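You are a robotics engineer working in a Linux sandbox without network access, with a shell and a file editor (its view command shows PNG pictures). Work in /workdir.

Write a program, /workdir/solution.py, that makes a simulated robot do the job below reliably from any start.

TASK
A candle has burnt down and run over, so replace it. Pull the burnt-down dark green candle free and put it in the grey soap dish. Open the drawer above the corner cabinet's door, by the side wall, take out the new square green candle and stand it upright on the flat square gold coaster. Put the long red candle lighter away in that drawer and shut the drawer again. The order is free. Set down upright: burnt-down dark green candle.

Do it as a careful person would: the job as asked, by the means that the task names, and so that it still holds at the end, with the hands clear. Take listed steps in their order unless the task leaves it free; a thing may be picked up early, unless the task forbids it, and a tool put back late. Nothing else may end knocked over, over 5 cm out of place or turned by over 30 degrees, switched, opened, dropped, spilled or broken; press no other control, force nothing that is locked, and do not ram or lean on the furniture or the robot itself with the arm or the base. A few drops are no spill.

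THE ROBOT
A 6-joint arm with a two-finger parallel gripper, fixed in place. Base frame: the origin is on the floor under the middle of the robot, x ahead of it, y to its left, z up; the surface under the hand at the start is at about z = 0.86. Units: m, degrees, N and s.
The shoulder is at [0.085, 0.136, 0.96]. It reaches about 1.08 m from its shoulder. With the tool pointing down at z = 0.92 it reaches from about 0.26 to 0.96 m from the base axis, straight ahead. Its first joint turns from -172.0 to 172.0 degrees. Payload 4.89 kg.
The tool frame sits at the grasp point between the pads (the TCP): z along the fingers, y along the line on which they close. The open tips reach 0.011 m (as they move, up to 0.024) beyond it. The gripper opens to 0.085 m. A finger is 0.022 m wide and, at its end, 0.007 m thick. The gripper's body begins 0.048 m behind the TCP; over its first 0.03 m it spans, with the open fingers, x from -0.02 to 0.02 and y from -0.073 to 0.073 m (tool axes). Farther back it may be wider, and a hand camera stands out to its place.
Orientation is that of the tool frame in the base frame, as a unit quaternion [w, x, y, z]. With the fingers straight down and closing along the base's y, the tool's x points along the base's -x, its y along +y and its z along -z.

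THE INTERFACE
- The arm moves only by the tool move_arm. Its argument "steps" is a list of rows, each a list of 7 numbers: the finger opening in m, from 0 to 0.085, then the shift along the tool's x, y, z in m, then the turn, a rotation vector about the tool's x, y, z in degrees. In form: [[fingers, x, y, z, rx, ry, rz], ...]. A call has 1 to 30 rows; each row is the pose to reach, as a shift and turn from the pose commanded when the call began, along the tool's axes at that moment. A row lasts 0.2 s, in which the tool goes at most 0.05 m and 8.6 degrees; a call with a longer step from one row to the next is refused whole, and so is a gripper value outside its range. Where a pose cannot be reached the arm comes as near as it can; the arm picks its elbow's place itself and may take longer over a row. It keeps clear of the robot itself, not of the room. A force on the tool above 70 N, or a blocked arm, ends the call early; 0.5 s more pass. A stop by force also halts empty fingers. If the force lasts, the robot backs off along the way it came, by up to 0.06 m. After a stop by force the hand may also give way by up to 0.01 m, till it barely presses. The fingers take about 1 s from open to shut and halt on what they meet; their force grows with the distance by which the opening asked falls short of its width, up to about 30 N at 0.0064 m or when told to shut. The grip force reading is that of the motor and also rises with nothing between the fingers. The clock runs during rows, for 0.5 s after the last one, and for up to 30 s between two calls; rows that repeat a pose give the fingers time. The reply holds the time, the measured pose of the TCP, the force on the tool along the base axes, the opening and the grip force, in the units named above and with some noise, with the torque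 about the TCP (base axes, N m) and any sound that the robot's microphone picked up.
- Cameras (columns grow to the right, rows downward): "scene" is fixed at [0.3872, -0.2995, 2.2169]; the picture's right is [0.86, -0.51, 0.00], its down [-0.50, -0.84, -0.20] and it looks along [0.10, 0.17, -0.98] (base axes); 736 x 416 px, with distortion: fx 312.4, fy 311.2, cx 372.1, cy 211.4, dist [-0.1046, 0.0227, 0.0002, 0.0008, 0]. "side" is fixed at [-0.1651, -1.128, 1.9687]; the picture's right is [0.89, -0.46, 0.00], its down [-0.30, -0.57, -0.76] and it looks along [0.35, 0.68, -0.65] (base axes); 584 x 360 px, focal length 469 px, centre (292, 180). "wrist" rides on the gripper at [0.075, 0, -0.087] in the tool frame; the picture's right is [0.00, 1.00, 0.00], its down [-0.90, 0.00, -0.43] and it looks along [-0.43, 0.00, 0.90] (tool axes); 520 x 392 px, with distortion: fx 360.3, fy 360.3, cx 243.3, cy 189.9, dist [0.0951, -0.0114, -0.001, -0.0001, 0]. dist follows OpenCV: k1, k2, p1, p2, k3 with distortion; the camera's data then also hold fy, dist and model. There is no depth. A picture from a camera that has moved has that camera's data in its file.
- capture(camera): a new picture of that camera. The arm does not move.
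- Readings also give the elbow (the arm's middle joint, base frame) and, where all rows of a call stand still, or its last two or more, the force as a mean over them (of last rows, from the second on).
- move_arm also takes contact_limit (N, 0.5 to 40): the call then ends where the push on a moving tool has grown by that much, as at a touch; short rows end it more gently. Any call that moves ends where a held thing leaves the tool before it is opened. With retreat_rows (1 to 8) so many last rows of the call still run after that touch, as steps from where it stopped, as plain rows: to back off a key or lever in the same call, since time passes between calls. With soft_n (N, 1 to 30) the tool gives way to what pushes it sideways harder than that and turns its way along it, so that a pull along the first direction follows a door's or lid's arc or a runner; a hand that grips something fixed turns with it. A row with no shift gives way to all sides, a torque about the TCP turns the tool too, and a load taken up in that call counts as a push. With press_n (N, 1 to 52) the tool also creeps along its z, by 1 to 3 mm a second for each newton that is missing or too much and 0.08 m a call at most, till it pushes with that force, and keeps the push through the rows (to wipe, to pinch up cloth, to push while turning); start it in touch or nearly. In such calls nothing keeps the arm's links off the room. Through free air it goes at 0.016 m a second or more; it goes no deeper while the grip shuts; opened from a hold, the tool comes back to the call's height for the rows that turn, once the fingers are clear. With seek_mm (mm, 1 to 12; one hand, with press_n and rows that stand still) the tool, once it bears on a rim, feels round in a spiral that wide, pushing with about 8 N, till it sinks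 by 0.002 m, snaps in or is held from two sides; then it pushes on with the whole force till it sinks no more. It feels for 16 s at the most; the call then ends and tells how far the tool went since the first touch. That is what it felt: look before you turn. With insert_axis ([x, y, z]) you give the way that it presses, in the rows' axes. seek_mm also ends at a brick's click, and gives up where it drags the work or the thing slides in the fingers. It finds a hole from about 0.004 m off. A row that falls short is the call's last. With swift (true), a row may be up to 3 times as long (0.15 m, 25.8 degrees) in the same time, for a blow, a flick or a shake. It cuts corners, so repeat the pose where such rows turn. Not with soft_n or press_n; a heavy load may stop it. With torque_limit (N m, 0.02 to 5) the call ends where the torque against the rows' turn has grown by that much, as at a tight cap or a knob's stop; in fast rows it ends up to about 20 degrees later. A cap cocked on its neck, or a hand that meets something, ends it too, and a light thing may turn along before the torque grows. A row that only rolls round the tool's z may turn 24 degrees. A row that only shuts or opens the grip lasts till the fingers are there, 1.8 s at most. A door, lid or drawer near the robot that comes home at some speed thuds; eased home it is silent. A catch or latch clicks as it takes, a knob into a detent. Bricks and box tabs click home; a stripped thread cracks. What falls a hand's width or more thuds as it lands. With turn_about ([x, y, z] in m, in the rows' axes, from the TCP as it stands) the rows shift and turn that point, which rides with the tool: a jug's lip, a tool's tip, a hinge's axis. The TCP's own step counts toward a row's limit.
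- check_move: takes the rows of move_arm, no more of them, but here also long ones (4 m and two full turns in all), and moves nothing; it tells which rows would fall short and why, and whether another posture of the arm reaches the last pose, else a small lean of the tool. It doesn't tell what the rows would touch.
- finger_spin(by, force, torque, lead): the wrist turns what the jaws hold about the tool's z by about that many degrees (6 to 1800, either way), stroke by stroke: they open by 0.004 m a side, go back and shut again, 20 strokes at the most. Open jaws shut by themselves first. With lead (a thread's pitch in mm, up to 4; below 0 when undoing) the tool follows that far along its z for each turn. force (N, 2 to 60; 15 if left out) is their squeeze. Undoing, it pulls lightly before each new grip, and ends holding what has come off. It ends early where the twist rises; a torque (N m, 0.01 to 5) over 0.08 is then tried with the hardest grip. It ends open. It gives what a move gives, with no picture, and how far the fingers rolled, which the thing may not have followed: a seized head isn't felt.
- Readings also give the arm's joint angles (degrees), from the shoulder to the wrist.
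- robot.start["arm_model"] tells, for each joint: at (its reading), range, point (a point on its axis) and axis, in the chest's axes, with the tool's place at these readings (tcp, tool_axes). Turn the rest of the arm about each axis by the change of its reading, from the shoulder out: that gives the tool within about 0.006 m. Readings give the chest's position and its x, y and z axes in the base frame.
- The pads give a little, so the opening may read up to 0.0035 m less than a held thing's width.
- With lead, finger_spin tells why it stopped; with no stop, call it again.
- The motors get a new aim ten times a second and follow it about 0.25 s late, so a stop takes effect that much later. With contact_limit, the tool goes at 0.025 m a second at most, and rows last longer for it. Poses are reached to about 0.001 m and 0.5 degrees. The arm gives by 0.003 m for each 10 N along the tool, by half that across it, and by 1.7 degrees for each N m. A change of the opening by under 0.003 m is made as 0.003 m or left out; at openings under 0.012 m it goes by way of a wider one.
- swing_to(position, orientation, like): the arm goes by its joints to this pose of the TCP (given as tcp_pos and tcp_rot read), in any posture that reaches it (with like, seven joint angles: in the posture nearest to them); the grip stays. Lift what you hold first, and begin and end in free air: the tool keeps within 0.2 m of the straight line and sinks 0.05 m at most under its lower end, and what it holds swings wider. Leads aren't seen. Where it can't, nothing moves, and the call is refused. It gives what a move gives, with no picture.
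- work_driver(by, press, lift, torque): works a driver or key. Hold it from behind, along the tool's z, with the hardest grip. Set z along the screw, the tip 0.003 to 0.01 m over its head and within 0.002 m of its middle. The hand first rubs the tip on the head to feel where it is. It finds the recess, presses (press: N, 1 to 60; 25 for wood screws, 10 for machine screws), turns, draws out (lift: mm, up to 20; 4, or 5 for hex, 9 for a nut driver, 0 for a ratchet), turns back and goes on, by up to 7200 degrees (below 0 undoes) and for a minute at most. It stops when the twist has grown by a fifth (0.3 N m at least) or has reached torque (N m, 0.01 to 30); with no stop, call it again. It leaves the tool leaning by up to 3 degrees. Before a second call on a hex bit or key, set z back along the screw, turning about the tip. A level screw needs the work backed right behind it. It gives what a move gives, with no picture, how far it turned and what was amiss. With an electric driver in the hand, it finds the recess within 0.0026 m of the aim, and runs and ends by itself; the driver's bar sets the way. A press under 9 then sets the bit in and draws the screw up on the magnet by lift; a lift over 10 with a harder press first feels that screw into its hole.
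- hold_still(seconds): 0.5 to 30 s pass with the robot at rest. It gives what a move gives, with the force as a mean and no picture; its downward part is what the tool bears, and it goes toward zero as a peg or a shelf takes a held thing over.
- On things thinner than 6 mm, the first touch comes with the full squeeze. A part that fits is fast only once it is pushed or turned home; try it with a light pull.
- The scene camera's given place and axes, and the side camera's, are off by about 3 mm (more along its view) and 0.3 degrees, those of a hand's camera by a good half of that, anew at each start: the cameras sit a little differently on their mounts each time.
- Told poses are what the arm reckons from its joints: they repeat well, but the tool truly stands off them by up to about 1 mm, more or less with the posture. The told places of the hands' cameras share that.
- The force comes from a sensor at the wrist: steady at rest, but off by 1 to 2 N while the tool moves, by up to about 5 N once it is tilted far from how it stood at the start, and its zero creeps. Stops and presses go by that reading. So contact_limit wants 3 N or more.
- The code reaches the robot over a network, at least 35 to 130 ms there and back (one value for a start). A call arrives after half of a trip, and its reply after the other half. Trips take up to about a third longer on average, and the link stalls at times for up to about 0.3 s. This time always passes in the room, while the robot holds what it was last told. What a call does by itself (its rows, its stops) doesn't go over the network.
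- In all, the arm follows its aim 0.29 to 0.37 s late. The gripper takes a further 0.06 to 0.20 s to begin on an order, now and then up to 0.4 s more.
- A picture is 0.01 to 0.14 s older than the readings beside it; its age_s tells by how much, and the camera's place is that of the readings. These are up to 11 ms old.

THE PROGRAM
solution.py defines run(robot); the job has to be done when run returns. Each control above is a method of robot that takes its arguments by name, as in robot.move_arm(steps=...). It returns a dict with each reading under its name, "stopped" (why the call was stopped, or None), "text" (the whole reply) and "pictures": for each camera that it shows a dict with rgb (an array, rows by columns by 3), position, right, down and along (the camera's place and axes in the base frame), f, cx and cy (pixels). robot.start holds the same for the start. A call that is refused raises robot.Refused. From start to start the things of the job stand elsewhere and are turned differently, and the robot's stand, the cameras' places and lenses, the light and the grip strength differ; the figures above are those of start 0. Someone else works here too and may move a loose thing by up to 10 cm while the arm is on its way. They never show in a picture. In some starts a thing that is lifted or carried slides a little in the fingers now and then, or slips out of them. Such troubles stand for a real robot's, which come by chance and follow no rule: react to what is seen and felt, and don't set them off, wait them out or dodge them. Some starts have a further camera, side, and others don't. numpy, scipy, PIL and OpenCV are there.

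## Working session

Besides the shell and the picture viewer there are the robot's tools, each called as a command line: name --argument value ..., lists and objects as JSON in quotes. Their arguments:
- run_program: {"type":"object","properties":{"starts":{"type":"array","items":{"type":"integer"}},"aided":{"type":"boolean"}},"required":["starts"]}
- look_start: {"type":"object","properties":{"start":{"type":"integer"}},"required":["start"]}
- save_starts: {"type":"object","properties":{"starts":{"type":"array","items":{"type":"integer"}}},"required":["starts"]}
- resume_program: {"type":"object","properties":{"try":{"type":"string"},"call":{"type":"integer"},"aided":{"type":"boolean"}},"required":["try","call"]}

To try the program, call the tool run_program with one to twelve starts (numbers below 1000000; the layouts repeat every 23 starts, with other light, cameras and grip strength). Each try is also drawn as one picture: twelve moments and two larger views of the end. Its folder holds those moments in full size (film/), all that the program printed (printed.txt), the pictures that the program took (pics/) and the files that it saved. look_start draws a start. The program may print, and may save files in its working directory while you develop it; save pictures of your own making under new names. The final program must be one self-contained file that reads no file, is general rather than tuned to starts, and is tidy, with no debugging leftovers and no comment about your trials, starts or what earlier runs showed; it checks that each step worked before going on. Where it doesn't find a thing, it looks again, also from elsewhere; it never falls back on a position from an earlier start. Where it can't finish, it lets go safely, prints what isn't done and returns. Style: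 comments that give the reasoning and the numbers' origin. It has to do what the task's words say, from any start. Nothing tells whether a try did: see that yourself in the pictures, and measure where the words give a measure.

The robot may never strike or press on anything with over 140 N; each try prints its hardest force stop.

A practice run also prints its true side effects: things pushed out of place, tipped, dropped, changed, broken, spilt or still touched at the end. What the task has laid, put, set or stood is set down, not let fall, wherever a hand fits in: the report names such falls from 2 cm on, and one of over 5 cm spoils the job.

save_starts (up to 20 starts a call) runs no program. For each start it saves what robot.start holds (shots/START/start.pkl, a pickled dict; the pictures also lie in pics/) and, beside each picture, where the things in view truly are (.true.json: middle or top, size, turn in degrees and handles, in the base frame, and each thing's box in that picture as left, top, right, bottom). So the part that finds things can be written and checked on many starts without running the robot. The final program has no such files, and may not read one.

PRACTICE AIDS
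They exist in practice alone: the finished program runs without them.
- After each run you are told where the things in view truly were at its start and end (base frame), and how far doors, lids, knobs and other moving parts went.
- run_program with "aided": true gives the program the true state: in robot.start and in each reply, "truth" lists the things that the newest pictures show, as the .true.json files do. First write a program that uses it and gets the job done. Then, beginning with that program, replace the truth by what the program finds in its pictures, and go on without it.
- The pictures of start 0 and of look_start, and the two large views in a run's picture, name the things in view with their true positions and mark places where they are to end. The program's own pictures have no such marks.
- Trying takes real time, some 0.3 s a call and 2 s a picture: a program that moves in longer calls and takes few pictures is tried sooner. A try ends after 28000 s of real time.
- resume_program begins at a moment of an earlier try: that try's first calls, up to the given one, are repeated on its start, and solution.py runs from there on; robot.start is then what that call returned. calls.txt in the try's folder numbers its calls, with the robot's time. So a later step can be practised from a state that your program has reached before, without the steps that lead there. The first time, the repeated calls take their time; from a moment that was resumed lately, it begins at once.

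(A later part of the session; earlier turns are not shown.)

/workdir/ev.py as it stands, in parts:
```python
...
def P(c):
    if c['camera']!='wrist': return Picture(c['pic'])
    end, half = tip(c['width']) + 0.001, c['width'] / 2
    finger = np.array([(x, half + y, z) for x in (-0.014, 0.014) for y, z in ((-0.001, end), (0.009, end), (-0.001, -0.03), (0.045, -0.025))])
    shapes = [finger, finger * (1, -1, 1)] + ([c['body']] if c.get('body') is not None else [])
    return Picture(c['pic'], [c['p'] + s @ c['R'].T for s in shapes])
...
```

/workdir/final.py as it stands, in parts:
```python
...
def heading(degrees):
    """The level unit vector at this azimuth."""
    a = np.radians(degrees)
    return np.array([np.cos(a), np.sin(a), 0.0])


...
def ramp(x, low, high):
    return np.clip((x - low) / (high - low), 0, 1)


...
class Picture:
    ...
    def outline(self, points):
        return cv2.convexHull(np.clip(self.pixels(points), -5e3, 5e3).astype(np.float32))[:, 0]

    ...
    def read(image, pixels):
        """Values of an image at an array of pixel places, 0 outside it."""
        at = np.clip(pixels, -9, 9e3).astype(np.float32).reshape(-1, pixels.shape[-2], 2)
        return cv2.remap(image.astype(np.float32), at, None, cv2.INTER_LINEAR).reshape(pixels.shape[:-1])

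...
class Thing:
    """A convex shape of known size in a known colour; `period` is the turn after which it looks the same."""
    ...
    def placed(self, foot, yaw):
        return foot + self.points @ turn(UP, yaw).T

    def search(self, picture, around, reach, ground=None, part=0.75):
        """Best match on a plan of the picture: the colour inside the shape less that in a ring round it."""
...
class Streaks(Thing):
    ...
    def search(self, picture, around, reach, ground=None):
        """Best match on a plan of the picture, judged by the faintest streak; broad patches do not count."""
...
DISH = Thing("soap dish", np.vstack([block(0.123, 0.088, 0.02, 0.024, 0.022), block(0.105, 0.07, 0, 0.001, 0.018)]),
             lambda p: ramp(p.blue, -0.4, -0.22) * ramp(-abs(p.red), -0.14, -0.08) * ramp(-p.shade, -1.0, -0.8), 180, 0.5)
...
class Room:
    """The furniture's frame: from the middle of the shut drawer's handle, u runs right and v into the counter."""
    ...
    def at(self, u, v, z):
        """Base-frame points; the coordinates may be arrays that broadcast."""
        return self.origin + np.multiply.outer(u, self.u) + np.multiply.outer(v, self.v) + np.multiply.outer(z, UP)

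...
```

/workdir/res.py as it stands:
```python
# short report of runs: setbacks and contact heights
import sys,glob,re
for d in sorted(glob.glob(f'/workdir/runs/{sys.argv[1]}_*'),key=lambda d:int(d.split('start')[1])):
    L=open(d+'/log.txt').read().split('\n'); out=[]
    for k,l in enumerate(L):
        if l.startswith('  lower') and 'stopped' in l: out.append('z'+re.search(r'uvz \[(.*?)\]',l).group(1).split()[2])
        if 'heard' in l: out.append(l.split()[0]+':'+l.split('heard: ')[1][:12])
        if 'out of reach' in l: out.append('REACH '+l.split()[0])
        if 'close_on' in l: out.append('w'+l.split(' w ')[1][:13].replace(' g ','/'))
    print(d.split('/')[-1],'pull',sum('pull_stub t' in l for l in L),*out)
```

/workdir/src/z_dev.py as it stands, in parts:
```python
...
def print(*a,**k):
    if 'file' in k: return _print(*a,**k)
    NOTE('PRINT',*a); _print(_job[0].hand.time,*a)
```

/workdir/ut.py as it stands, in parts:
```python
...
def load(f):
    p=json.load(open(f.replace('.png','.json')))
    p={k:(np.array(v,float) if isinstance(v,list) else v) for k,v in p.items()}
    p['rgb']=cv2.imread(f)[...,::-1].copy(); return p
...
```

run_program --starts '[477,472,467,470,463,469,471,479,480,460,461,465]'

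```text
start 477: the program ran to its end; ended at 232 s after 101 calls; force stops 0; side effects: none; picture: runs/037_start477/film.png
truly, at the start (base frame, m): burnt-down candle middle [0.938, 0.271, 0.894], turned -81.0 degrees; soap dish middle [0.557, -0.049, 0.872], turned 129.0 degrees; corner cabinet drawer middle [0.817, 0.032, 0.737], slid to 0.0 (shut 0.0, open 0.615); candle coaster middle [0.938, 0.273, 0.861], turned -81.0 degrees; candle lighter middle [0.332, 0.423, 0.87], turned 179.0 degrees; vanity light switch middle [0.661, -0.519, 1.175], turned to 25.0 degrees (shut -25.0, open 25.0)
truly, at the end (base frame, m): burnt-down candle middle [0.558, -0.05, 0.901], turned -58.0 degrees; soap dish middle [0.557, -0.049, 0.872], turned 129.0 degrees; corner cabinet drawer middle [0.817, 0.032, 0.737], slid to 0.0 (shut 0.0, open 0.615); new square candle middle [0.938, 0.272, 0.897], turned -76.0 degrees; candle coaster middle [0.938, 0.273, 0.861], turned -81.0 degrees; candle lighter middle [0.773, 0.067, 0.729], turned 135.0 degrees; vanity light switch middle [0.661, -0.519, 1.175], turned to 25.0 degrees (shut -25.0, open 25.0)
truly, parts that move: corner cabinet drawer slides from 0 (shut) to 615 (open) mm: 0 at the start, 0 to 397.7 on the way, 0 at the end; vanity light switch turns from -25 (shut) to 25 (open) degrees: 25 at the start, 25 to 25 on the way, 25 at the end; corner cabinet door turns from 0 (shut) to 108 (open) degrees: 0 at the start, 0 to 0 on the way, 0 at the end; lighter button slides from 0 (shut) to 5 (open) mm: -0 at the start, -0 to -0 on the way, -0 at the end; top vanity drawer slides from 0 (shut) to 615 (open) mm: 0 at the start, 0 to 0 on the way, 0 at the end; lighter safety slide slides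 from 0 (shut) to 10 (open) mm: 0 at the start, 0 to 0 on the way, 0 at the end; soap pump slides from 0 (shut) to 9 (open) mm: -0 at the start, -0 to -0 on the way, -0 at the end

start 472: the program ran to its end; ended at 229 s after 100 calls; force stops 0; side effects: none; picture: runs/037_start472/film.png
truly, at the start (base frame, m): burnt-down candle middle [1.009, 0.341, 0.894], turned -81.0 degrees; soap dish middle [0.578, 0.132, 0.872], turned 43.0 degrees; corner cabinet drawer middle [0.887, 0.102, 0.737], slid to 0.0 (shut 0.0, open 0.615); candle coaster middle [1.008, 0.343, 0.861], turned -81.0 degrees; candle lighter middle [0.416, 0.41, 0.87], turned -94.0 degrees; vanity light switch middle [0.732, -0.449, 1.175], turned to 25.0 degrees (shut -25.0, open 25.0)
truly, at the end (base frame, m): burnt-down candle middle [0.577, 0.133, 0.901], turned 43.0 degrees; soap dish middle [0.578, 0.132, 0.872], turned 43.0 degrees; corner cabinet drawer middle [0.887, 0.102, 0.737], slid to 0.0 (shut 0.0, open 0.615); new square candle middle [1.009, 0.343, 0.897], turned -72.0 degrees; candle coaster middle [1.008, 0.343, 0.861], turned -81.0 degrees; candle lighter middle [0.845, 0.137, 0.729], turned 135.0 degrees; vanity light switch middle [0.732, -0.449, 1.175], turned to 25.0 degrees (shut -25.0, open 25.0)
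truly, parts that move: corner cabinet drawer slides from 0 (shut) to 615 (open) mm: 0 at the start, 0 to 397.4 on the way, 0 at the end; vanity light switch turns from -25 (shut) to 25 (open) degrees: 25 at the start, 25 to 25 on the way, 25 at the end; corner cabinet door turns from 0 (shut) to 108 (open) degrees: 0 at the start, 0 to 0 on the way, 0 at the end; lighter button slides from 0 (shut) to 5 (open) mm: -0 at the start, -0 to -0 on the way, -0 at the end; top vanity drawer slides from 0 (shut) to 615 (open) mm: 0 at the start, 0 to 0 on the way, 0 at the end; lighter safety slide slides from 0 (shut) to 10 (open) mm: 0 at the start, 0 to 0 on the way, 0 at the end; second vanity drawer slides from 0 (shut) to 615 (open) mm: 0 at the start, 0 to 0 on the way, 0 at the end; soap pump slides from 0 (shut) to 9 (open) mm: -0 at the start, -0 to -0 on the way, -0 at the end

start 467: the program ran to its end; ended at 219 s after 97 calls; force stops 0; side effects: none; picture: runs/037_start467/film.png
truly, at the start (base frame, m): burnt-down candle middle [0.938, 0.271, 0.894], turned -81.0 degrees; soap dish middle [0.587, 0.026, 0.872], turned 44.0 degrees; corner cabinet drawer middle [0.817, 0.032, 0.737], slid to 0.0 (shut 0.0, open 0.615); candle coaster middle [0.938, 0.273, 0.861], turned -81.0 degrees; candle lighter middle [0.338, 0.256, 0.87], turned 37.0 degrees; soap pump middle [0.755, 0.301, 1.003], slid to -0.0 (shut 0.0, open 0.009); small dish middle [0.707, 0.149, 0.875], turned -45.0 degrees; plastic scraper middle [0.586, 0.254, 0.867], turned -41.0 degrees; bath oil cap middle [0.799, 0.247, 0.975], turned -80.0 degrees; mouthwash cap middle [0.732, 0.35, 0.97], turned -85.0 degrees; hand soap bottle middle [0.757, 0.301, 0.924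], turned -72.0 degrees; bath oil bottle middle [0.799, 0.247, 0.919], turned -80.0 degrees; mouthwash bottle middle [0.732, 0.35, 0.918], turned -85.0 degrees
truly, at the end (base frame, m): burnt-down candle middle [0.584, 0.028, 0.901], turned 40.0 degrees; soap dish middle [0.587, 0.026, 0.872], turned 44.0 degrees; corner cabinet drawer middle [0.817, 0.032, 0.737], slid to 0.0 (shut 0.0, open 0.615); new square candle middle [0.936, 0.274, 0.897], turned -1.0 degrees; candle lighter middle [0.848, -0.013, 0.729], turned -45.0 degrees
truly, parts that move: corner cabinet drawer slides from 0 (shut) to 615 (open) mm: 0 at the start, 0 to 399 on the way, 0 at the end; soap pump slides from 0 (shut) to 9 (open) mm: -0 at the start, -0 to -0 on the way, -0 at the end; corner cabinet door turns from 0 (shut) to 108 (open) degrees: 0 at the start, 0 to 0 on the way, 0 at the end; top vanity drawer slides from 0 (shut) to 615 (open) mm: 0 at the start, 0 to 0 on the way, 0 at the end; lighter safety slide slides from 0 (shut) to 10 (open) mm: 0 at the start, 0 to 0 on the way, 0 at the end; lighter button slides from 0 (shut) to 5 (open) mm: -0 at the start, -0 to -0 on the way, -0 at the end; second vanity drawer slides from 0 (shut) to 615 (open) mm: 0 at the start, 0 to 0 on the way, 0 at the end

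start 470: the program ran to its end; ended at 216 s after 96 calls; force stops 0; side effects: none; picture: runs/037_start470/film.png
truly, at the start (base frame, m): burnt-down candle middle [1.009, 0.342, 0.894], turned -81.0 degrees; soap dish middle [0.508, 0.144, 0.872], turned 166.0 degrees; corner cabinet drawer middle [0.887, 0.103, 0.737], slid to 0.0 (shut 0.0, open 0.615); candle coaster middle [1.008, 0.343, 0.861], turned -81.0 degrees; candle lighter middle [0.446, 0.428, 0.87], turned -160.0 degrees
truly, at the end (base frame, m): burnt-down candle middle [0.511, 0.145, 0.901], turned -20.0 degrees; soap dish middle [0.508, 0.144, 0.872], turned 166.0 degrees; corner cabinet drawer middle [0.887, 0.103, 0.737], slid to -0.0 (shut 0.0, open 0.615); new square candle middle [1.011, 0.344, 0.899], turned -160.0 degrees; candle coaster middle [1.008, 0.343, 0.861], turned -81.0 degrees; candle lighter middle [0.843, 0.141, 0.729], turned 135.0 degrees
truly, parts that move: corner cabinet drawer slides from 0 (shut) to 615 (open) mm: 0 at the start, 0 to 396.6 on the way, -0 at the end; corner cabinet door turns from 0 (shut) to 108 (open) degrees: 0 at the start, 0 to 0 on the way, 0 at the end; lighter button slides from 0 (shut) to 5 (open) mm: -0 at the start, -0 to -0 on the way, -0 at the end; top vanity drawer slides from 0 (shut) to 615 (open) mm: 0 at the start, 0 to 0 on the way, 0 at the end; soap pump slides from 0 (shut) to 9 (open) mm: -0 at the start, -0 to -0 on the way, -0 at the end; lighter safety slide slides from 0 (shut) to 10 (open) mm: 0 at the start, 0 to 0 on the way, 0 at the end; second vanity drawer slides from 0 (shut) to 615 (open) mm: 0 at the start, 0 to 0 on the way, 0 at the end

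start 463: the program ran to its end; ended at 286 s after 108 calls; force stops 0; side effects: none; picture: runs/037_start463/film.png
truly, at the start (base frame, m): burnt-down candle middle [1.009, 0.412, 0.894], turned -81.0 degrees; soap dish middle [0.578, 0.303, 0.872], turned -87.0 degrees; corner cabinet drawer middle [0.887, 0.173, 0.737], slid to 0.0 (shut 0.0, open 0.615); candle coaster middle [1.008, 0.414, 0.861], turned -81.0 degrees; candle lighter middle [0.282, 0.52, 0.87], turned -157.0 degrees
truly, at the end (base frame, m): burnt-down candle middle [0.575, 0.304, 0.901], turned 101.0 degrees; soap dish middle [0.578, 0.303, 0.872], turned -87.0 degrees; corner cabinet drawer middle [0.887, 0.173, 0.737], slid to 0.0 (shut 0.0, open 0.615); new square candle middle [1.009, 0.414, 0.897], turned -82.0 degrees; candle coaster middle [1.008, 0.414, 0.861], turned -81.0 degrees; candle lighter middle [0.842, 0.21, 0.729], turned 135.0 degrees
truly, parts that move: corner cabinet drawer slides from 0 (shut) to 615 (open) mm: 0 at the start, 0 to 397.6 on the way, 0 at the end; corner cabinet door turns from 0 (shut) to 108 (open) degrees: 0 at the start, 0 to 0 on the way, 0 at the end; lighter button slides from 0 (shut) to 5 (open) mm: -0 at the start, -0 to -0 on the way, -0 at the end; top vanity drawer slides from 0 (shut) to 615 (open) mm: 0 at the start, 0 to 0 on the way, 0 at the end; spray bottle trigger turns from 0 (shut) to 20 (open) degrees: -0 at the start, -0 to -0 on the way, -0 at the end; lighter safety slide slides from 0 (shut) to 10 (open) mm: 0 at the start, 0 to 0 on the way, 0 at the end; second vanity drawer slides from 0 (shut) to 615 (open) mm: 0 at the start, 0 to 0 on the way, 0 at the end; soap pump slides from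 0 (shut) to 9 (open) mm: -0 at the start, -0 to -0 on the way, -0 at the end
134.3 Setback: the soap dish is not under the candle

start 469: the program ran to its end; ended at 270 s after 103 calls; force stops 0; side effects: none; picture: runs/037_start469/film.png
truly, at the start (base frame, m): burnt-down candle middle [0.422, 0.905, 0.894], turned -36.0 degrees; soap dish middle [-0.009, 0.494, 0.872], turned -149.0 degrees; corner cabinet drawer middle [0.505, 0.65, 0.737], slid to 0.0 (shut 0.0, open 0.615); candle coaster middle [0.421, 0.906, 0.861], turned -36.0 degrees; candle lighter middle [0.22, 0.538, 0.87], turned 7.0 degrees; vanity light switch middle [0.785, 0.15, 1.175], turned to 25.0 degrees (shut -25.0, open 25.0)
truly, at the end (base frame, m): burnt-down candle middle [-0.014, 0.494, 0.901], turned -149.0 degrees; soap dish middle [-0.009, 0.494, 0.872], turned -149.0 degrees; corner cabinet drawer middle [0.505, 0.65, 0.737], slid to 0.0 (shut 0.0, open 0.615); new square candle middle [0.417, 0.903, 0.897], turned 53.0 degrees; candle coaster middle [0.421, 0.906, 0.861], turned -36.0 degrees; candle lighter middle [0.563, 0.643, 0.729], turned 1.0 degrees; vanity light switch middle [0.785, 0.15, 1.175], turned to 25.0 degrees (shut -25.0, open 25.0)
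truly, parts that move: corner cabinet drawer slides from 0 (shut) to 615 (open) mm: 0 at the start, 0 to 398.3 on the way, 0 at the end; vanity light switch turns from -25 (shut) to 25 (open) degrees: 25 at the start, 25 to 25 on the way, 25 at the end; lighter button slides from 0 (shut) to 5 (open) mm: -0 at the start, -0 to -0 on the way, -0 at the end; corner cabinet door turns from 0 (shut) to 108 (open) degrees: 0 at the start, 0 to 0 on the way, 0 at the end; soap pump slides from 0 (shut) to 9 (open) mm: -0 at the start, -0 to -0 on the way, -0 at the end; lighter safety slide slides from 0 (shut) to 10 (open) mm: 0 at the start, 0 to 0 on the way, 0 at the end; top vanity drawer slides from 0 (shut) to 615 (open) mm: 0 at the start, 0 to 0 on the way, 0 at the end; second vanity drawer slides from 0 (shut) to 615 (open) mm: 0 at the start, 0 to 0 on the way, 0 at the end

start 471: the program ran to its end; ended at 223 s after 95 calls; force stops 0; side effects: none; picture: runs/037_start471/film.png
truly, at the start (base frame, m): burnt-down candle middle [0.973, 0.306, 0.894], turned -81.0 degrees; soap dish middle [0.404, 0.305, 0.872], turned 132.0 degrees; corner cabinet drawer middle [0.852, 0.067, 0.737], slid to 0.0 (shut 0.0, open 0.615); candle coaster middle [0.973, 0.308, 0.861], turned -81.0 degrees; candle lighter middle [0.256, 0.457, 0.87], turned 109.0 degrees; lighter safety slide middle [0.279, 0.391, 0.882], slid to 0.0 (shut 0.0, open 0.01); plastic scraper middle [0.622, 0.289, 0.867], turned -41.0 degrees; candle lid middle [0.615, 0.509, 0.923], turned -45.0 degrees; candle snuffer middle [0.44, 0.568, 0.877], turned 133.0 degrees
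truly, at the end (base frame, m): burnt-down candle middle [0.406, 0.306, 0.901], turned -52.0 degrees; soap dish middle [0.404, 0.305, 0.872], turned 132.0 degrees; corner cabinet drawer middle [0.852, 0.067, 0.737], slid to 0.0 (shut 0.0, open 0.615); new square candle middle [0.971, 0.305, 0.897], turned -86.0 degrees; candle coaster middle [0.973, 0.308, 0.861], turned -81.0 degrees; candle lighter middle [0.881, 0.027, 0.729], turned -45.0 degrees; vanity light switch middle [0.697, -0.484, 1.175], turned to 25.0 degrees (shut -25.0, open 25.0)
truly, parts that move: corner cabinet drawer slides from 0 (shut) to 615 (open) mm: 0 at the start, 0 to 397.7 on the way, 0 at the end; lighter safety slide slides from 0 (shut) to 10 (open) mm: 0 at the start, 0 to 0 on the way, 0 at the end; vanity light switch turns from -25 (shut) to 25 (open) degrees: 25 at the start, 25 to 25 on the way, 25 at the end; corner cabinet door turns from 0 (shut) to 108 (open) degrees: 0 at the start, 0 to 0 on the way, 0 at the end; top vanity drawer slides from 0 (shut) to 615 (open) mm: 0 at the start, 0 to 0 on the way, 0 at the end; lighter button slides from 0 (shut) to 5 (open) mm: -0 at the start, -0 to -0 on the way, -0 at the end; second vanity drawer slides from 0 (shut) to 615 (open) mm: 0 at the start, 0 to 0 on the way, 0 at the end; soap pump slides from 0 (shut) to 9 (open) mm: -0 at the start, -0 to -0 on the way, -0 at the end

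start 479: the program ran to its end; ended at 227 s after 97 calls; force stops 0; side effects: none; picture: runs/037_start479/film.png
truly, at the start (base frame, m): burnt-down candle middle [0.572, 0.855, 0.894], turned -36.0 degrees; soap dish middle [0.234, 0.388, 0.872], turned 71.0 degrees; corner cabinet drawer middle [0.655, 0.6, 0.737], slid to 0.0 (shut 0.0, open 0.615); candle coaster middle [0.571, 0.856, 0.861], turned -36.0 degrees; candle lighter middle [-0.024, 0.451, 0.87], turned 166.0 degrees; plastic scraper middle [0.335, 0.594, 0.867], turned 4.0 degrees; candle lid middle [0.175, 0.745, 0.923], turned 0.0 degrees; mouthwash cap middle [0.37, 0.765, 0.97], turned -40.0 degrees; soap pump middle [0.422, 0.747, 1.003], slid to -0.0 (shut 0.0, open 0.009); jar candle middle [0.175, 0.745, 0.893], turned 0.0 degrees; candle snuffer middle [0.01, 0.663, 0.877], turned 178.0 degrees; mouthwash bottle middle [0.37, 0.765, 0.918], turned -40.0 degrees; tealight holder middle [0.065, 0.75, 0.873], turned 0.0 degrees; hand soap bottle middle [0.422, 0.748, 0.924], turned -27.0 degrees; bath oil cap middle [0.491, 0.739, 0.975], turned -35.0 degrees; small dish middle [0.495, 0.605, 0.875], turned 0.0 degrees
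truly, at the end (base frame, m): burnt-down candle middle [0.237, 0.388, 0.901], turned 67.0 degrees; soap dish middle [0.234, 0.388, 0.872], turned 71.0 degrees; corner cabinet drawer middle [0.655, 0.6, 0.737], slid to 0.0 (shut 0.0, open 0.615); new square candle middle [0.573, 0.857, 0.897], turned -47.0 degrees; candle coaster middle [0.571, 0.856, 0.861], turned -36.0 degrees; candle lighter middle [0.706, 0.594, 0.729], turned 0.0 degrees; vanity light switch middle [0.935, 0.1, 1.175], turned to 25.0 degrees (shut -25.0, open 25.0)
truly, parts that move: corner cabinet drawer slides from 0 (shut) to 615 (open) mm: 0 at the start, 0 to 397.6 on the way, 0 at the end; soap pump slides from 0 (shut) to 9 (open) mm: -0 at the start, -0 to -0 on the way, -0 at the end; vanity light switch turns from -25 (shut) to 25 (open) degrees: 25 at the start, 25 to 25 on the way, 25 at the end; corner cabinet door turns from 0 (shut) to 108 (open) degrees: 0 at the start, 0 to 0 on the way, 0 at the end; top vanity drawer slides from 0 (shut) to 615 (open) mm: 0 at the start, 0 to 0 on the way, 0 at the end; lighter safety slide slides from 0 (shut) to 10 (open) mm: 0 at the start, 0 to 0 on the way, 0 at the end; lighter button slides from 0 (shut) to 5 (open) mm: -0 at the start, -0 to -0 on the way, -0 at the end; second vanity drawer slides from 0 (shut) to 615 (open) mm: 0 at the start, 0 to 0 on the way, 0 at the end

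start 480: the program ran to its end; ended at 218 s after 93 calls; force stops 0; side effects: none; picture: runs/037_start480/film.png
truly, at the start (base frame, m): burnt-down candle middle [0.938, 0.341, 0.894], turned -81.0 degrees; soap dish middle [0.563, 0.04, 0.872], turned -75.0 degrees; corner cabinet drawer middle [0.817, 0.102, 0.737], slid to 0.0 (shut 0.0, open 0.615); candle coaster middle [0.938, 0.343, 0.861], turned -81.0 degrees; candle lighter middle [0.284, 0.49, 0.87], turned -166.0 degrees; plastic scraper middle [0.586, 0.325, 0.867], turned -41.0 degrees; soap pump middle [0.755, 0.371, 1.003], slid to -0.0 (shut 0.0, open 0.009); mouthwash cap middle [0.732, 0.421, 0.97], turned -85.0 degrees; bath oil cap middle [0.799, 0.317, 0.975], turned -80.0 degrees; small dish middle [0.707, 0.219, 0.875], turned -45.0 degrees; hand soap bottle middle [0.757, 0.372, 0.924], turned -72.0 degrees; mouthwash bottle middle [0.732, 0.421, 0.918], turned -85.0 degrees; candle lid middle [0.58, 0.544, 0.923], turned -45.0 degrees; bath oil bottle middle [0.799, 0.317, 0.919], turned -80.0 degrees; jar candle middle [0.58, 0.544, 0.893], turned -45.0 degrees; floss lid middle [0.765, 0.503, 0.906], turned to -0.0 degrees (shut 0.0, open 120.0)
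truly, at the end (base frame, m): burnt-down candle middle [0.566, 0.039, 0.901], turned -79.0 degrees; soap dish middle [0.563, 0.04, 0.872], turned -75.0 degrees; corner cabinet drawer middle [0.817, 0.102, 0.737], slid to -0.0 (shut 0.0, open 0.615); new square candle middle [0.934, 0.343, 0.897], turned 7.0 degrees; candle lighter middle [0.772, 0.139, 0.729], turned 135.0 degrees; vanity light switch middle [0.661, -0.449, 1.175], turned to 25.0 degrees (shut -25.0, open 25.0)
truly, parts that move: corner cabinet drawer slides from 0 (shut) to 615 (open) mm: 0 at the start, 0 to 398.3 on the way, -0 at the end; soap pump slides from 0 (shut) to 9 (open) mm: -0 at the start, -0 to -0 on the way, -0 at the end; floss lid turns from 0 (shut) to 120 (open) degrees: -0 at the start, -0 to -0 on the way, -0 at the end; vanity light switch turns from -25 (shut) to 25 (open) degrees: 25 at the start, 25 to 25 on the way, 25 at the end; corner cabinet door turns from 0 (shut) to 108 (open) degrees: 0 at the start, 0 to 0 on the way, 0 at the end; top vanity drawer slides from 0 (shut) to 615 (open) mm: 0 at the start, 0 to 0 on the way, 0 at the end; lighter button slides from 0 (shut) to 5 (open) mm: -0 at the start, -0 to -0 on the way, -0 at the end; lighter safety slide slides from 0 (shut) to 10 (open) mm: 0 at the start, 0 to 0 on the way, 0 at the end

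start 460: the program ran to its end; ended at 234 s after 106 calls; force stops 0; side effects: none; picture: runs/037_start460/film.png
truly, at the start (base frame, m): burnt-down candle middle [0.938, 0.27, 0.894], turned -81.0 degrees; soap dish middle [0.537, -0.031, 0.872], turned 8.0 degrees; corner cabinet drawer middle [0.817, 0.032, 0.737], slid to 0.0 (shut 0.0, open 0.615); candle coaster middle [0.938, 0.272, 0.861], turned -81.0 degrees; candle lighter middle [0.328, 0.41, 0.87], turned 67.0 degrees; candle lid middle [0.58, 0.474, 0.923], turned -45.0 degrees; lighter button middle [0.32, 0.392, 0.884], slid to -0.0 (shut 0.0, open 0.005); mouthwash cap middle [0.732, 0.35, 0.97], turned -85.0 degrees; soap pump middle [0.755, 0.3, 1.003], slid to -0.0 (shut 0.0, open 0.009); plastic scraper middle [0.586, 0.254, 0.867], turned -41.0 degrees; jar candle middle [0.58, 0.474, 0.893], turned -45.0 degrees; candle snuffer middle [0.405, 0.533, 0.877], turned 133.0 degrees; spray bottle trigger middle [0.477, 0.703, 1.085], turned to -0.0 degrees (shut 0.0, open 20.0); tealight holder middle [0.506, 0.555, 0.873], turned -45.0 degrees; mouthwash bottle middle [0.732, 0.35, 0.918], turned -85.0 degrees; bath oil cap middle [0.799, 0.246, 0.975], turned -80.0 degrees
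truly, at the end (base frame, m): burnt-down candle middle [0.537, -0.027, 0.901], turned 8.0 degrees; soap dish middle [0.537, -0.031, 0.872], turned 8.0 degrees; corner cabinet drawer middle [0.817, 0.032, 0.737], slid to 0.0 (shut 0.0, open 0.615); new square candle middle [0.935, 0.271, 0.897], turned 17.0 degrees; candle coaster middle [0.938, 0.272, 0.861], turned -81.0 degrees; candle lighter middle [0.846, -0.01, 0.729], turned -45.0 degrees; vanity light switch middle [0.661, -0.52, 1.175], turned to 25.0 degrees (shut -25.0, open 25.0)
truly, parts that move: corner cabinet drawer slides from 0 (shut) to 615 (open) mm: 0 at the start, 0 to 399 on the way, 0 at the end; lighter button slides from 0 (shut) to 5 (open) mm: -0 at the start, -0 to -0 on the way, -0 at the end; soap pump slides from 0 (shut) to 9 (open) mm: -0 at the start, -0 to -0 on the way, -0 at the end; spray bottle trigger turns from 0 (shut) to 20 (open) degrees: -0 at the start, -0 to -0 on the way, -0 at the end; vanity light switch turns from -25 (shut) to 25 (open) degrees: 25 at the start, 25 to 25 on the way, 25 at the end; corner cabinet door turns from 0 (shut) to 108 (open) degrees: 0 at the start, 0 to 0 on the way, 0 at the end; top vanity drawer slides from 0 (shut) to 615 (open) mm: 0 at the start, 0 to 0 on the way, 0 at the end; lighter safety slide slides from 0 (shut) to 10 (open) mm: 0 at the start, 0 to 0 on the way, 0 at the end
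51.8 Setback: the lighter is not between the fingers

start 461: the program ran to its end; ended at 251 s after 121 calls; force stops 0; side effects: none; picture: runs/037_start461/film.png
truly, at the start (base frame, m): burnt-down candle middle [1.009, 0.271, 0.894], turned -81.0 degrees; soap dish middle [0.696, 0.021, 0.872], turned 178.0 degrees; corner cabinet drawer middle [0.887, 0.032, 0.737], slid to 0.0 (shut 0.0, open 0.615); candle coaster middle [1.008, 0.273, 0.861], turned -81.0 degrees; candle lighter middle [0.455, 0.365, 0.87], turned 161.0 degrees; lighter button middle [0.473, 0.358, 0.884], slid to -0.0 (shut 0.0, open 0.005); lighter safety slide middle [0.521, 0.342, 0.882], slid to 0.0 (shut 0.0, open 0.01); plastic scraper middle [0.657, 0.254, 0.867], turned -41.0 degrees; candle snuffer middle [0.476, 0.533, 0.877], turned 133.0 degrees; candle lid middle [0.65, 0.474, 0.923], turned -45.0 degrees
truly, at the end (base frame, m): burnt-down candle middle [0.695, 0.024, 0.901], turned -6.0 degrees; soap dish middle [0.696, 0.021, 0.872], turned 178.0 degrees; corner cabinet drawer middle [0.887, 0.032, 0.737], slid to -0.0 (shut 0.0, open 0.615); new square candle middle [1.005, 0.274, 0.897], turned 105.0 degrees; candle coaster middle [1.008, 0.273, 0.861], turned -81.0 degrees; candle lighter middle [0.843, 0.067, 0.729], turned 135.0 degrees; vanity light switch middle [0.732, -0.519, 1.175], turned to 25.0 degrees (shut -25.0, open 25.0)
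truly, parts that move: corner cabinet drawer slides from 0 (shut) to 615 (open) mm: 0 at the start, 0 to 398.6 on the way, -0 at the end; lighter button slides from 0 (shut) to 5 (open) mm: -0 at the start, -0 to -0 on the way, -0 at the end; lighter safety slide slides from 0 (shut) to 10 (open) mm: 0 at the start, 0 to 0 on the way, 0 at the end; vanity light switch turns from -25 (shut) to 25 (open) degrees: 25 at the start, 25 to 25 on the way, 25 at the end; corner cabinet door turns from 0 (shut) to 108 (open) degrees: 0 at the start, 0 to 0 on the way, 0 at the end; top vanity drawer slides from 0 (shut) to 615 (open) mm: 0 at the start, 0 to 0 on the way, 0 at the end; soap pump slides from 0 (shut) to 9 (open) mm: -0 at the start, -0 to -0 on the way, -0 at the end; second vanity drawer slides from 0 (shut) to 615 (open) mm: 0 at the start, 0 to 0 on the way, 0 at the end

start 465: the program ran to its end; ended at 224 s after 95 calls; force stops 0; side effects: none; picture: runs/037_start465/film.png
truly, at the start (base frame, m): burnt-down candle middle [1.009, 0.2, 0.894], turned -81.0 degrees; soap dish middle [0.574, -0.011, 0.872], turned -138.0 degrees; corner cabinet drawer middle [0.887, -0.039, 0.737], slid to 0.0 (shut 0.0, open 0.615); candle coaster middle [1.008, 0.202, 0.861], turned -81.0 degrees; candle lighter middle [0.485, 0.243, 0.87], turned -140.0 degrees; plastic scraper middle [0.657, 0.183, 0.867], turned -41.0 degrees; soap pump middle [0.826, 0.23, 1.003], slid to -0.0 (shut 0.0, open 0.009); lighter button middle [0.5, 0.255, 0.884], slid to -0.0 (shut 0.0, open 0.005); lighter safety slide middle [0.538, 0.288, 0.882], slid to 0.0 (shut 0.0, open 0.01); mouthwash cap middle [0.802, 0.28, 0.97], turned -85.0 degrees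; bath oil cap middle [0.869, 0.176, 0.975], turned -80.0 degrees; small dish middle [0.778, 0.078, 0.875], turned -45.0 degrees; candle lid middle [0.65, 0.403, 0.923], turned -45.0 degrees; hand soap bottle middle [0.828, 0.231, 0.924], turned -72.0 degrees; mouthwash bottle middle [0.802, 0.28, 0.918], turned -85.0 degrees; bath oil bottle middle [0.869, 0.176, 0.919], turned -80.0 degrees
truly, at the end (base frame, m): burnt-down candle middle [0.572, -0.012, 0.901], turned 40.0 degrees; soap dish middle [0.574, -0.011, 0.872], turned -138.0 degrees; corner cabinet drawer middle [0.887, -0.039, 0.737], slid to 0.0 (shut 0.0, open 0.615); new square candle middle [1.006, 0.201, 0.897], turned -93.0 degrees; candle coaster middle [1.008, 0.202, 0.861], turned -81.0 degrees; candle lighter middle [0.841, 0.0, 0.729], turned 135.0 degrees; vanity light switch middle [0.732, -0.59, 1.175], turned to 25.0 degrees (shut -25.0, open 25.0)
truly, parts that move: corner cabinet drawer slides from 0 (shut) to 615 (open) mm: 0 at the start, 0 to 397.2 on the way, 0 at the end; soap pump slides from 0 (shut) to 9 (open) mm: -0 at the start, -0 to -0 on the way, -0 at the end; lighter button slides from 0 (shut) to 5 (open) mm: -0 at the start, -0 to -0 on the way, -0 at the end; lighter safety slide slides from 0 (shut) to 10 (open) mm: 0 at the start, 0 to 0 on the way, 0 at the end; vanity light switch turns from -25 (shut) to 25 (open) degrees: 25 at the start, 25 to 25 on the way, 25 at the end; corner cabinet door turns from 0 (shut) to 108 (open) degrees: 0 at the start, 0 to 0 on the way, 0 at the end; top vanity drawer slides from 0 (shut) to 615 (open) mm: 0 at the start, 0 to 0 on the way, 0 at the end
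```

```bash
cd /workdir && python3 res.py 037 | cut -c1-100; for d in runs/03[67]*; do echo -n "${d: -3}:"; grep -h -A1 "discard_stub-discard_stub\|discard_stub-lower" $d/log.txt | grep "search soap" | awk '{print $NF}' | tr '\n' ' '; done; python3 - <<'EOF'
import pickle,numpy as np,glob
from PIL import Image
def L(s,pat,k=0):
    f=sorted(glob.glob(f'runs/037_start{s}/cap*{pat}*'))[k]
    return np.asarray(pickle.load(open(f,'rb'))['pic']['rgb'],np.uint8)
a=np.hstack([L(470,'stand_candle-look_again'),L(470,'stand_candle-leave'),L(463,'discard_stub-lower')])
b=np.hstack([np.array(Image.fromarray(L(470,'stand_candle-look_again')[100:296,120:380]).resize((520,392),Image.BICUBIC)),L(463,'discard_stub-lower',1),L(463,'discard_stub-look_again',2)])
Image.fromarray(np.vstack([a,b])).save('v/a.png')
EOF
```

```text
037_start460 pull 7 w0.0279/38.6 z0.747 w0.0624/35.8 z0.9017 w0.0573/38.0 z0.9109 move_drawer:click 
037_start461 pull 21 w0.028/22.1 z0.7472 w0.0624/21.2 w0.062/21.4 z0.8952 w0.0568/21.8 z0.915 move_d
037_start463 pull 7 w0.0282/32.6 z0.7474 w0.0611/32.9 z0.905 w0.057/32.5 z0.9258 move_drawer:click s
037_start465 pull 6 w0.0281/29.8 z0.7473 w0.0612/28.9 z0.8951 w0.0568/29.4 z0.9161 move_drawer:click
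037_start467 pull 8 w0.0281/41.6 z0.7467 w0.0631/41.0 z0.896 w0.0589/40.4 z0.9226 move_drawer:click 
037_start469 pull 9 w0.0281/26.4 z0.7469 w0.0616/26.6 z0.8966 w0.0569/26.5 z0.9135 move_drawer:click
037_start470 pull 8 w0.0279/35.4 z0.7474 w0.0636/35.3 z0.9005 w0.0575/34.9 z0.9225 move_drawer:click
037_start471 pull 8 w0.028/38.5 z0.7566 w0.0627/36.5 z0.8972 w0.0568/37.9 z0.9197 move_drawer:click 
037_start472 pull 7 w0.0281/43.8 z0.7468 w0.0635/42.6 z0.8993 w0.0574/43.0 z0.9353 move_drawer:click
037_start477 pull 6 w0.0279/35.1 z0.7463 w0.0629/34.7 z0.8957 w0.0567/34.9 z0.9151 move_drawer:click
037_start479 pull 9 w0.028/43.5 z0.7601 w0.0619/43.3 z0.8968 w0.0568/43.0 z0.9237 move_drawer:click 
037_start480 pull 6 w0.0281/24.7 z0.7465 w0.0644/24.9 z0.8992 w0.0568/25.1 z0.9111 move_drawer:click
232:0.8 0.74 234:0.85 0.86 237:0.87 0.85 238:0.75 0.71 242:0.84 0.89 244:0.89 0.88 245:0.84 0.9 246:0.65 0.75 247:0.89 0.88 248:0.89 0.91 251:0.9 0.89 252:0.87 0.82 460:0.81 0.81 461:0.91 0.92 463:0.47 0.88 0.89 465:0.94 0.92 467:0.89 0.89 469:0.88 0.88 470:0.89 0.92 471:0.92 0.91 472:0.85 0.88 477:0.91 0.9 479:0.89 0.88 480:0.9 0.88 
```

View /workdir/v/a.png

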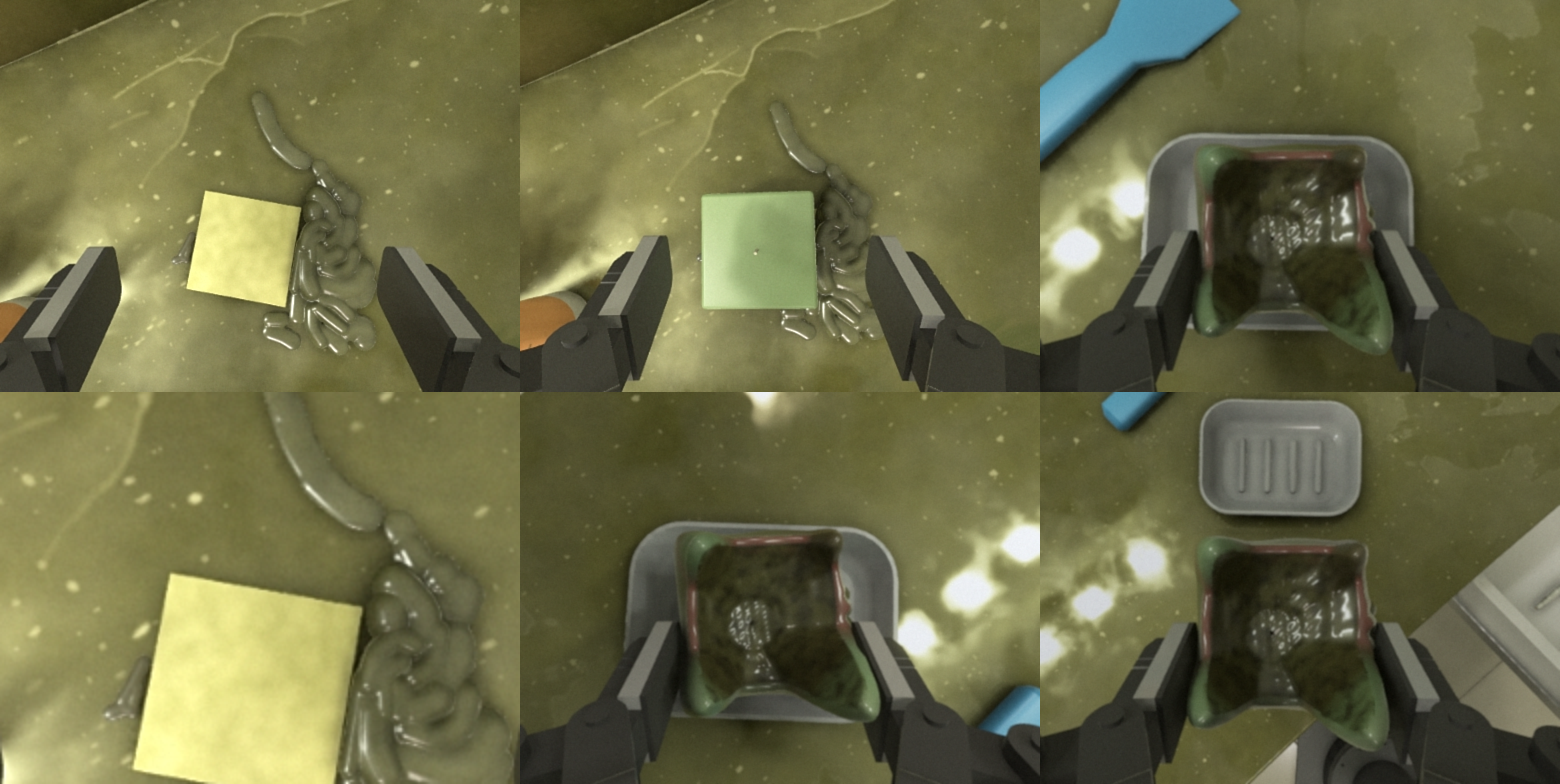

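```bash
cd /workdir && cat > t14.py <<'EOF'
exec(open('ev.py').read())
import glob,re
V={'std':DISH.colour,'noshade':lambda p: ramp(p.blue, -0.4, -0.22) * ramp(-abs(p.red), -0.14, -0.08),
   'wide':lambda p: ramp(p.blue, -0.4, -0.22) * ramp(-abs(p.red), -0.14, -0.08)* ramp(-p.shade, -1.25, -1.05)}
R={k:{} for k in V}
for d in sorted(glob.glob('runs/03[567]_*')):
    log=open(d+'/log.txt').read().split('\n')
    for f in sorted(glob.glob(d+'/cap*discard_stub-discard_stub*')+glob.glob(d+'/cap*discard_stub-lower*')):
        c=pickle.load(open(f,'rb')); n=int(f.split('cap')[1][:3]); k=[i for i,l in enumerate(log) if l.startswith(f'look {n} ')][0]
        last=[l for l in log[:k] if 'refine soap' in l][-1]; uvz=[float(x) for x in re.search(r'\[(.*?)\]',last).group(1).split()]
        room=Room(*c['room'][:2]); foot=room.at(*uvz); pic=P(c)
        for name,col in V.items():
            T=Thing('d',DISH.points,col,180,0.5)
            R[name].setdefault(0,[]).append((round(T.search(pic,foot,0.006,room.on_counter,part=0.05).score,2),d[-3:]))
            for s in (0.03,0.05,0.08):
                for a in range(0,360,60): R[name].setdefault(s,[]).append((round(T.search(pic,foot+s*heading(a+n*7),0.006,room.on_counter,part=0.05).score,2),d[-3:]))
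for name in V:
    print(name,'true',sorted(R[name][0])[:6])
    for s in (0.03,0.05,0.08): print('   ',s,np.percentile([x[0] for x in R[name][s]],[10,50,90,97,100]))
EOF
python3 t14.py
```

```text
std true [(0.46, '463'), (0.65, '246'), (0.71, '238'), (0.74, '232'), (0.75, '238'), (0.75, '246')]
    0.03 [0.23  0.395 0.71  0.77  0.89 ]
    0.05 [0.     0.21   0.44   0.5161 0.7   ]
    0.08 [0.     0.05   0.22   0.3061 0.46  ]
noshade true [(0.46, '463'), (0.65, '246'), (0.71, '238'), (0.72, '246'), (0.75, '232'), (0.75, '238')]
    0.03 [0.223  0.395  0.71   0.7761 0.89  ]
    0.05 [0.     0.215  0.45   0.5261 0.68  ]
    0.08 [0.   0.05 0.22 0.31 0.46]
wide true [(0.46, '463'), (0.65, '246'), (0.71, '238'), (0.72, '246'), (0.75, '232'), (0.75, '238')]
    0.03 [0.223  0.4    0.71   0.7761 0.89  ]
    0.05 [0.     0.21   0.447  0.5261 0.67  ]
    0.08 [0.   0.05 0.22 0.31 0.46]
```

```bash
cd /workdir && cat > t15.py <<'EOF'
exec(open('ev.py').read())
import glob,re
from PIL import Image
ims=[]
for d,j in (('runs/037_start463',0),('runs/036_start246',0),('runs/036_start238',1)):
    log=open(d+'/log.txt').read().split('\n')
    f=sorted(glob.glob(d+'/cap*discard_stub-discard_stub*')+glob.glob(d+'/cap*discard_stub-lower*'))[j]
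    c=pickle.load(open(f,'rb')); n=int(f.split('cap')[1][:3]); k=[i for i,l in enumerate(log) if l.startswith(f'look {n} ')][0]
    last=[l for l in log[:k] if 'refine soap' in l][-1]; uvz=[float(x) for x in re.search(r'\[(.*?)\]',last).group(1).split()]; yaw=float(last.split()[-2])
    room=Room(*c['room'][:2]); foot=room.at(*uvz); pic=P(c)
    rgb=np.array(c['pic']['rgb'],np.uint8).copy(); m=np.dstack([DISH.colour(pic)*255*pic.clear,DISH.colour(pic)*255,255*(1-pic.clear)*0.5]).astype(np.uint8)
    for im in (rgb,m): cv2.polylines(im,[pic.outline(DISH.placed(foot,yaw+room.inward)).astype(np.int32)],True,(255,0,0))
    ims.append(np.vstack([rgb,m]))
    print([l for l in log[:k] if 'refine soap' in l],log[k+1])
Image.fromarray(np.hstack(ims)).save('v/a.png')
EOF
python3 t15.py
```

```text
['    refine soap dish [-0.3066  0.1812  0.86  ] 48.2 0.92', '    refine soap dish [-0.3044  0.1829  0.86  ] 49.0 0.92']     search soap dish [-0.3023  0.185   0.86  ] 51.0 0.47
['    refine soap dish [-0.4805  0.0529  0.86  ] 91.9 0.87', '    refine soap dish [-0.4802  0.0527  0.86  ] 91.6 0.85', '    refine soap dish [-0.4799  0.0538  0.86  ] 92.2 0.6']     search soap dish [-0.482   0.0517  0.86  ] 92.8 0.65
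['    refine soap dish [-0.5475  0.0754  0.86  ] 54.2 0.83', '    refine soap dish [-0.5478  0.0752  0.86  ] 54.2 0.86', '    refine soap dish [-0.5489  0.076   0.86  ] 54.3 0.83']     search soap dish [-0.5489  0.076   0.86  ] 51.0 0.71
```

View /workdir/v/a.png

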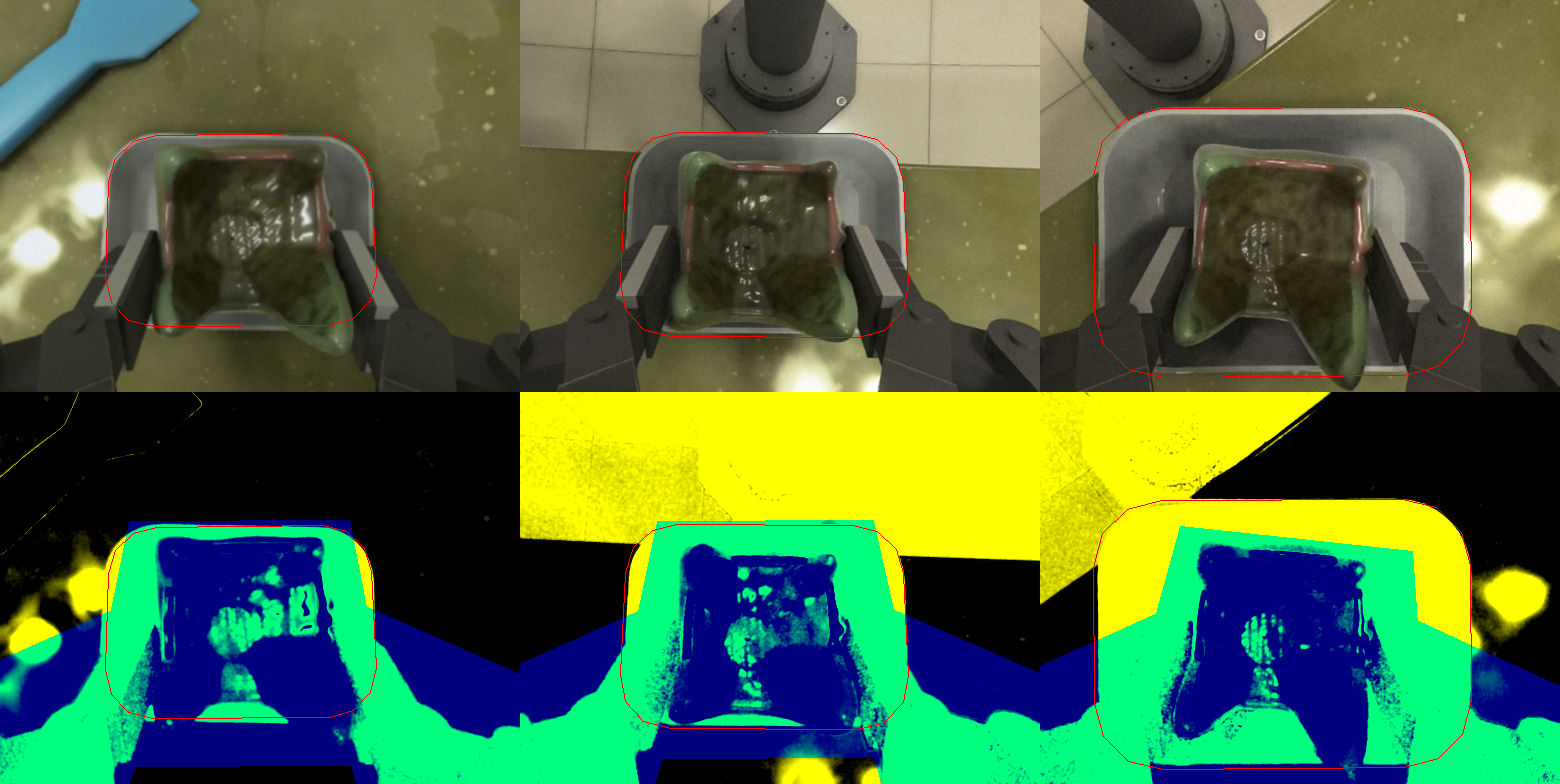

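```bash
cd /workdir && python3 - <<'EOF'
s=open('t14.py').read()
s=s.replace("room=Room(*c['room'][:2]); foot=room.at(*uvz); pic=P(c)","""room=Room(*c['room'][:2]); foot=room.at(*uvz)
        old=np.array([(x, y, z,1) for x in (-0.031, 0.031) for y, z in ((0.031, 0), (0.029, 0.038), (-0.031, 0), (-0.026, 0.064))])
        new=np.array([(side*x,y,z,1) for side in (-1,1) for x,y,z in ((0.031,0.031,0),(0.027,0.026,0.034),(0.031,-0.031,0),(0.026,-0.025,0.064))])
        c['body']=new@np.linalg.lstsq(old,c['body'],rcond=None)[0]; pic=P(c)""").replace("for name,col in V.items():","for name,col in list(V.items())[:1]:").replace("for name in V:","for name in ['std']:")
open('t14.py','w').write(s)
EOF
python3 t14.py
```

```text
std true [(0.69, '463'), (0.72, '238'), (0.75, '232'), (0.76, '246'), (0.77, 'rt4'), (0.78, '238')]
    0.03 [0.25   0.41   0.687  0.7561 0.84  ]
    0.05 [0.   0.25 0.47 0.54 0.7 ]
    0.08 [0.    0.085 0.247 0.33  0.43 ]
```

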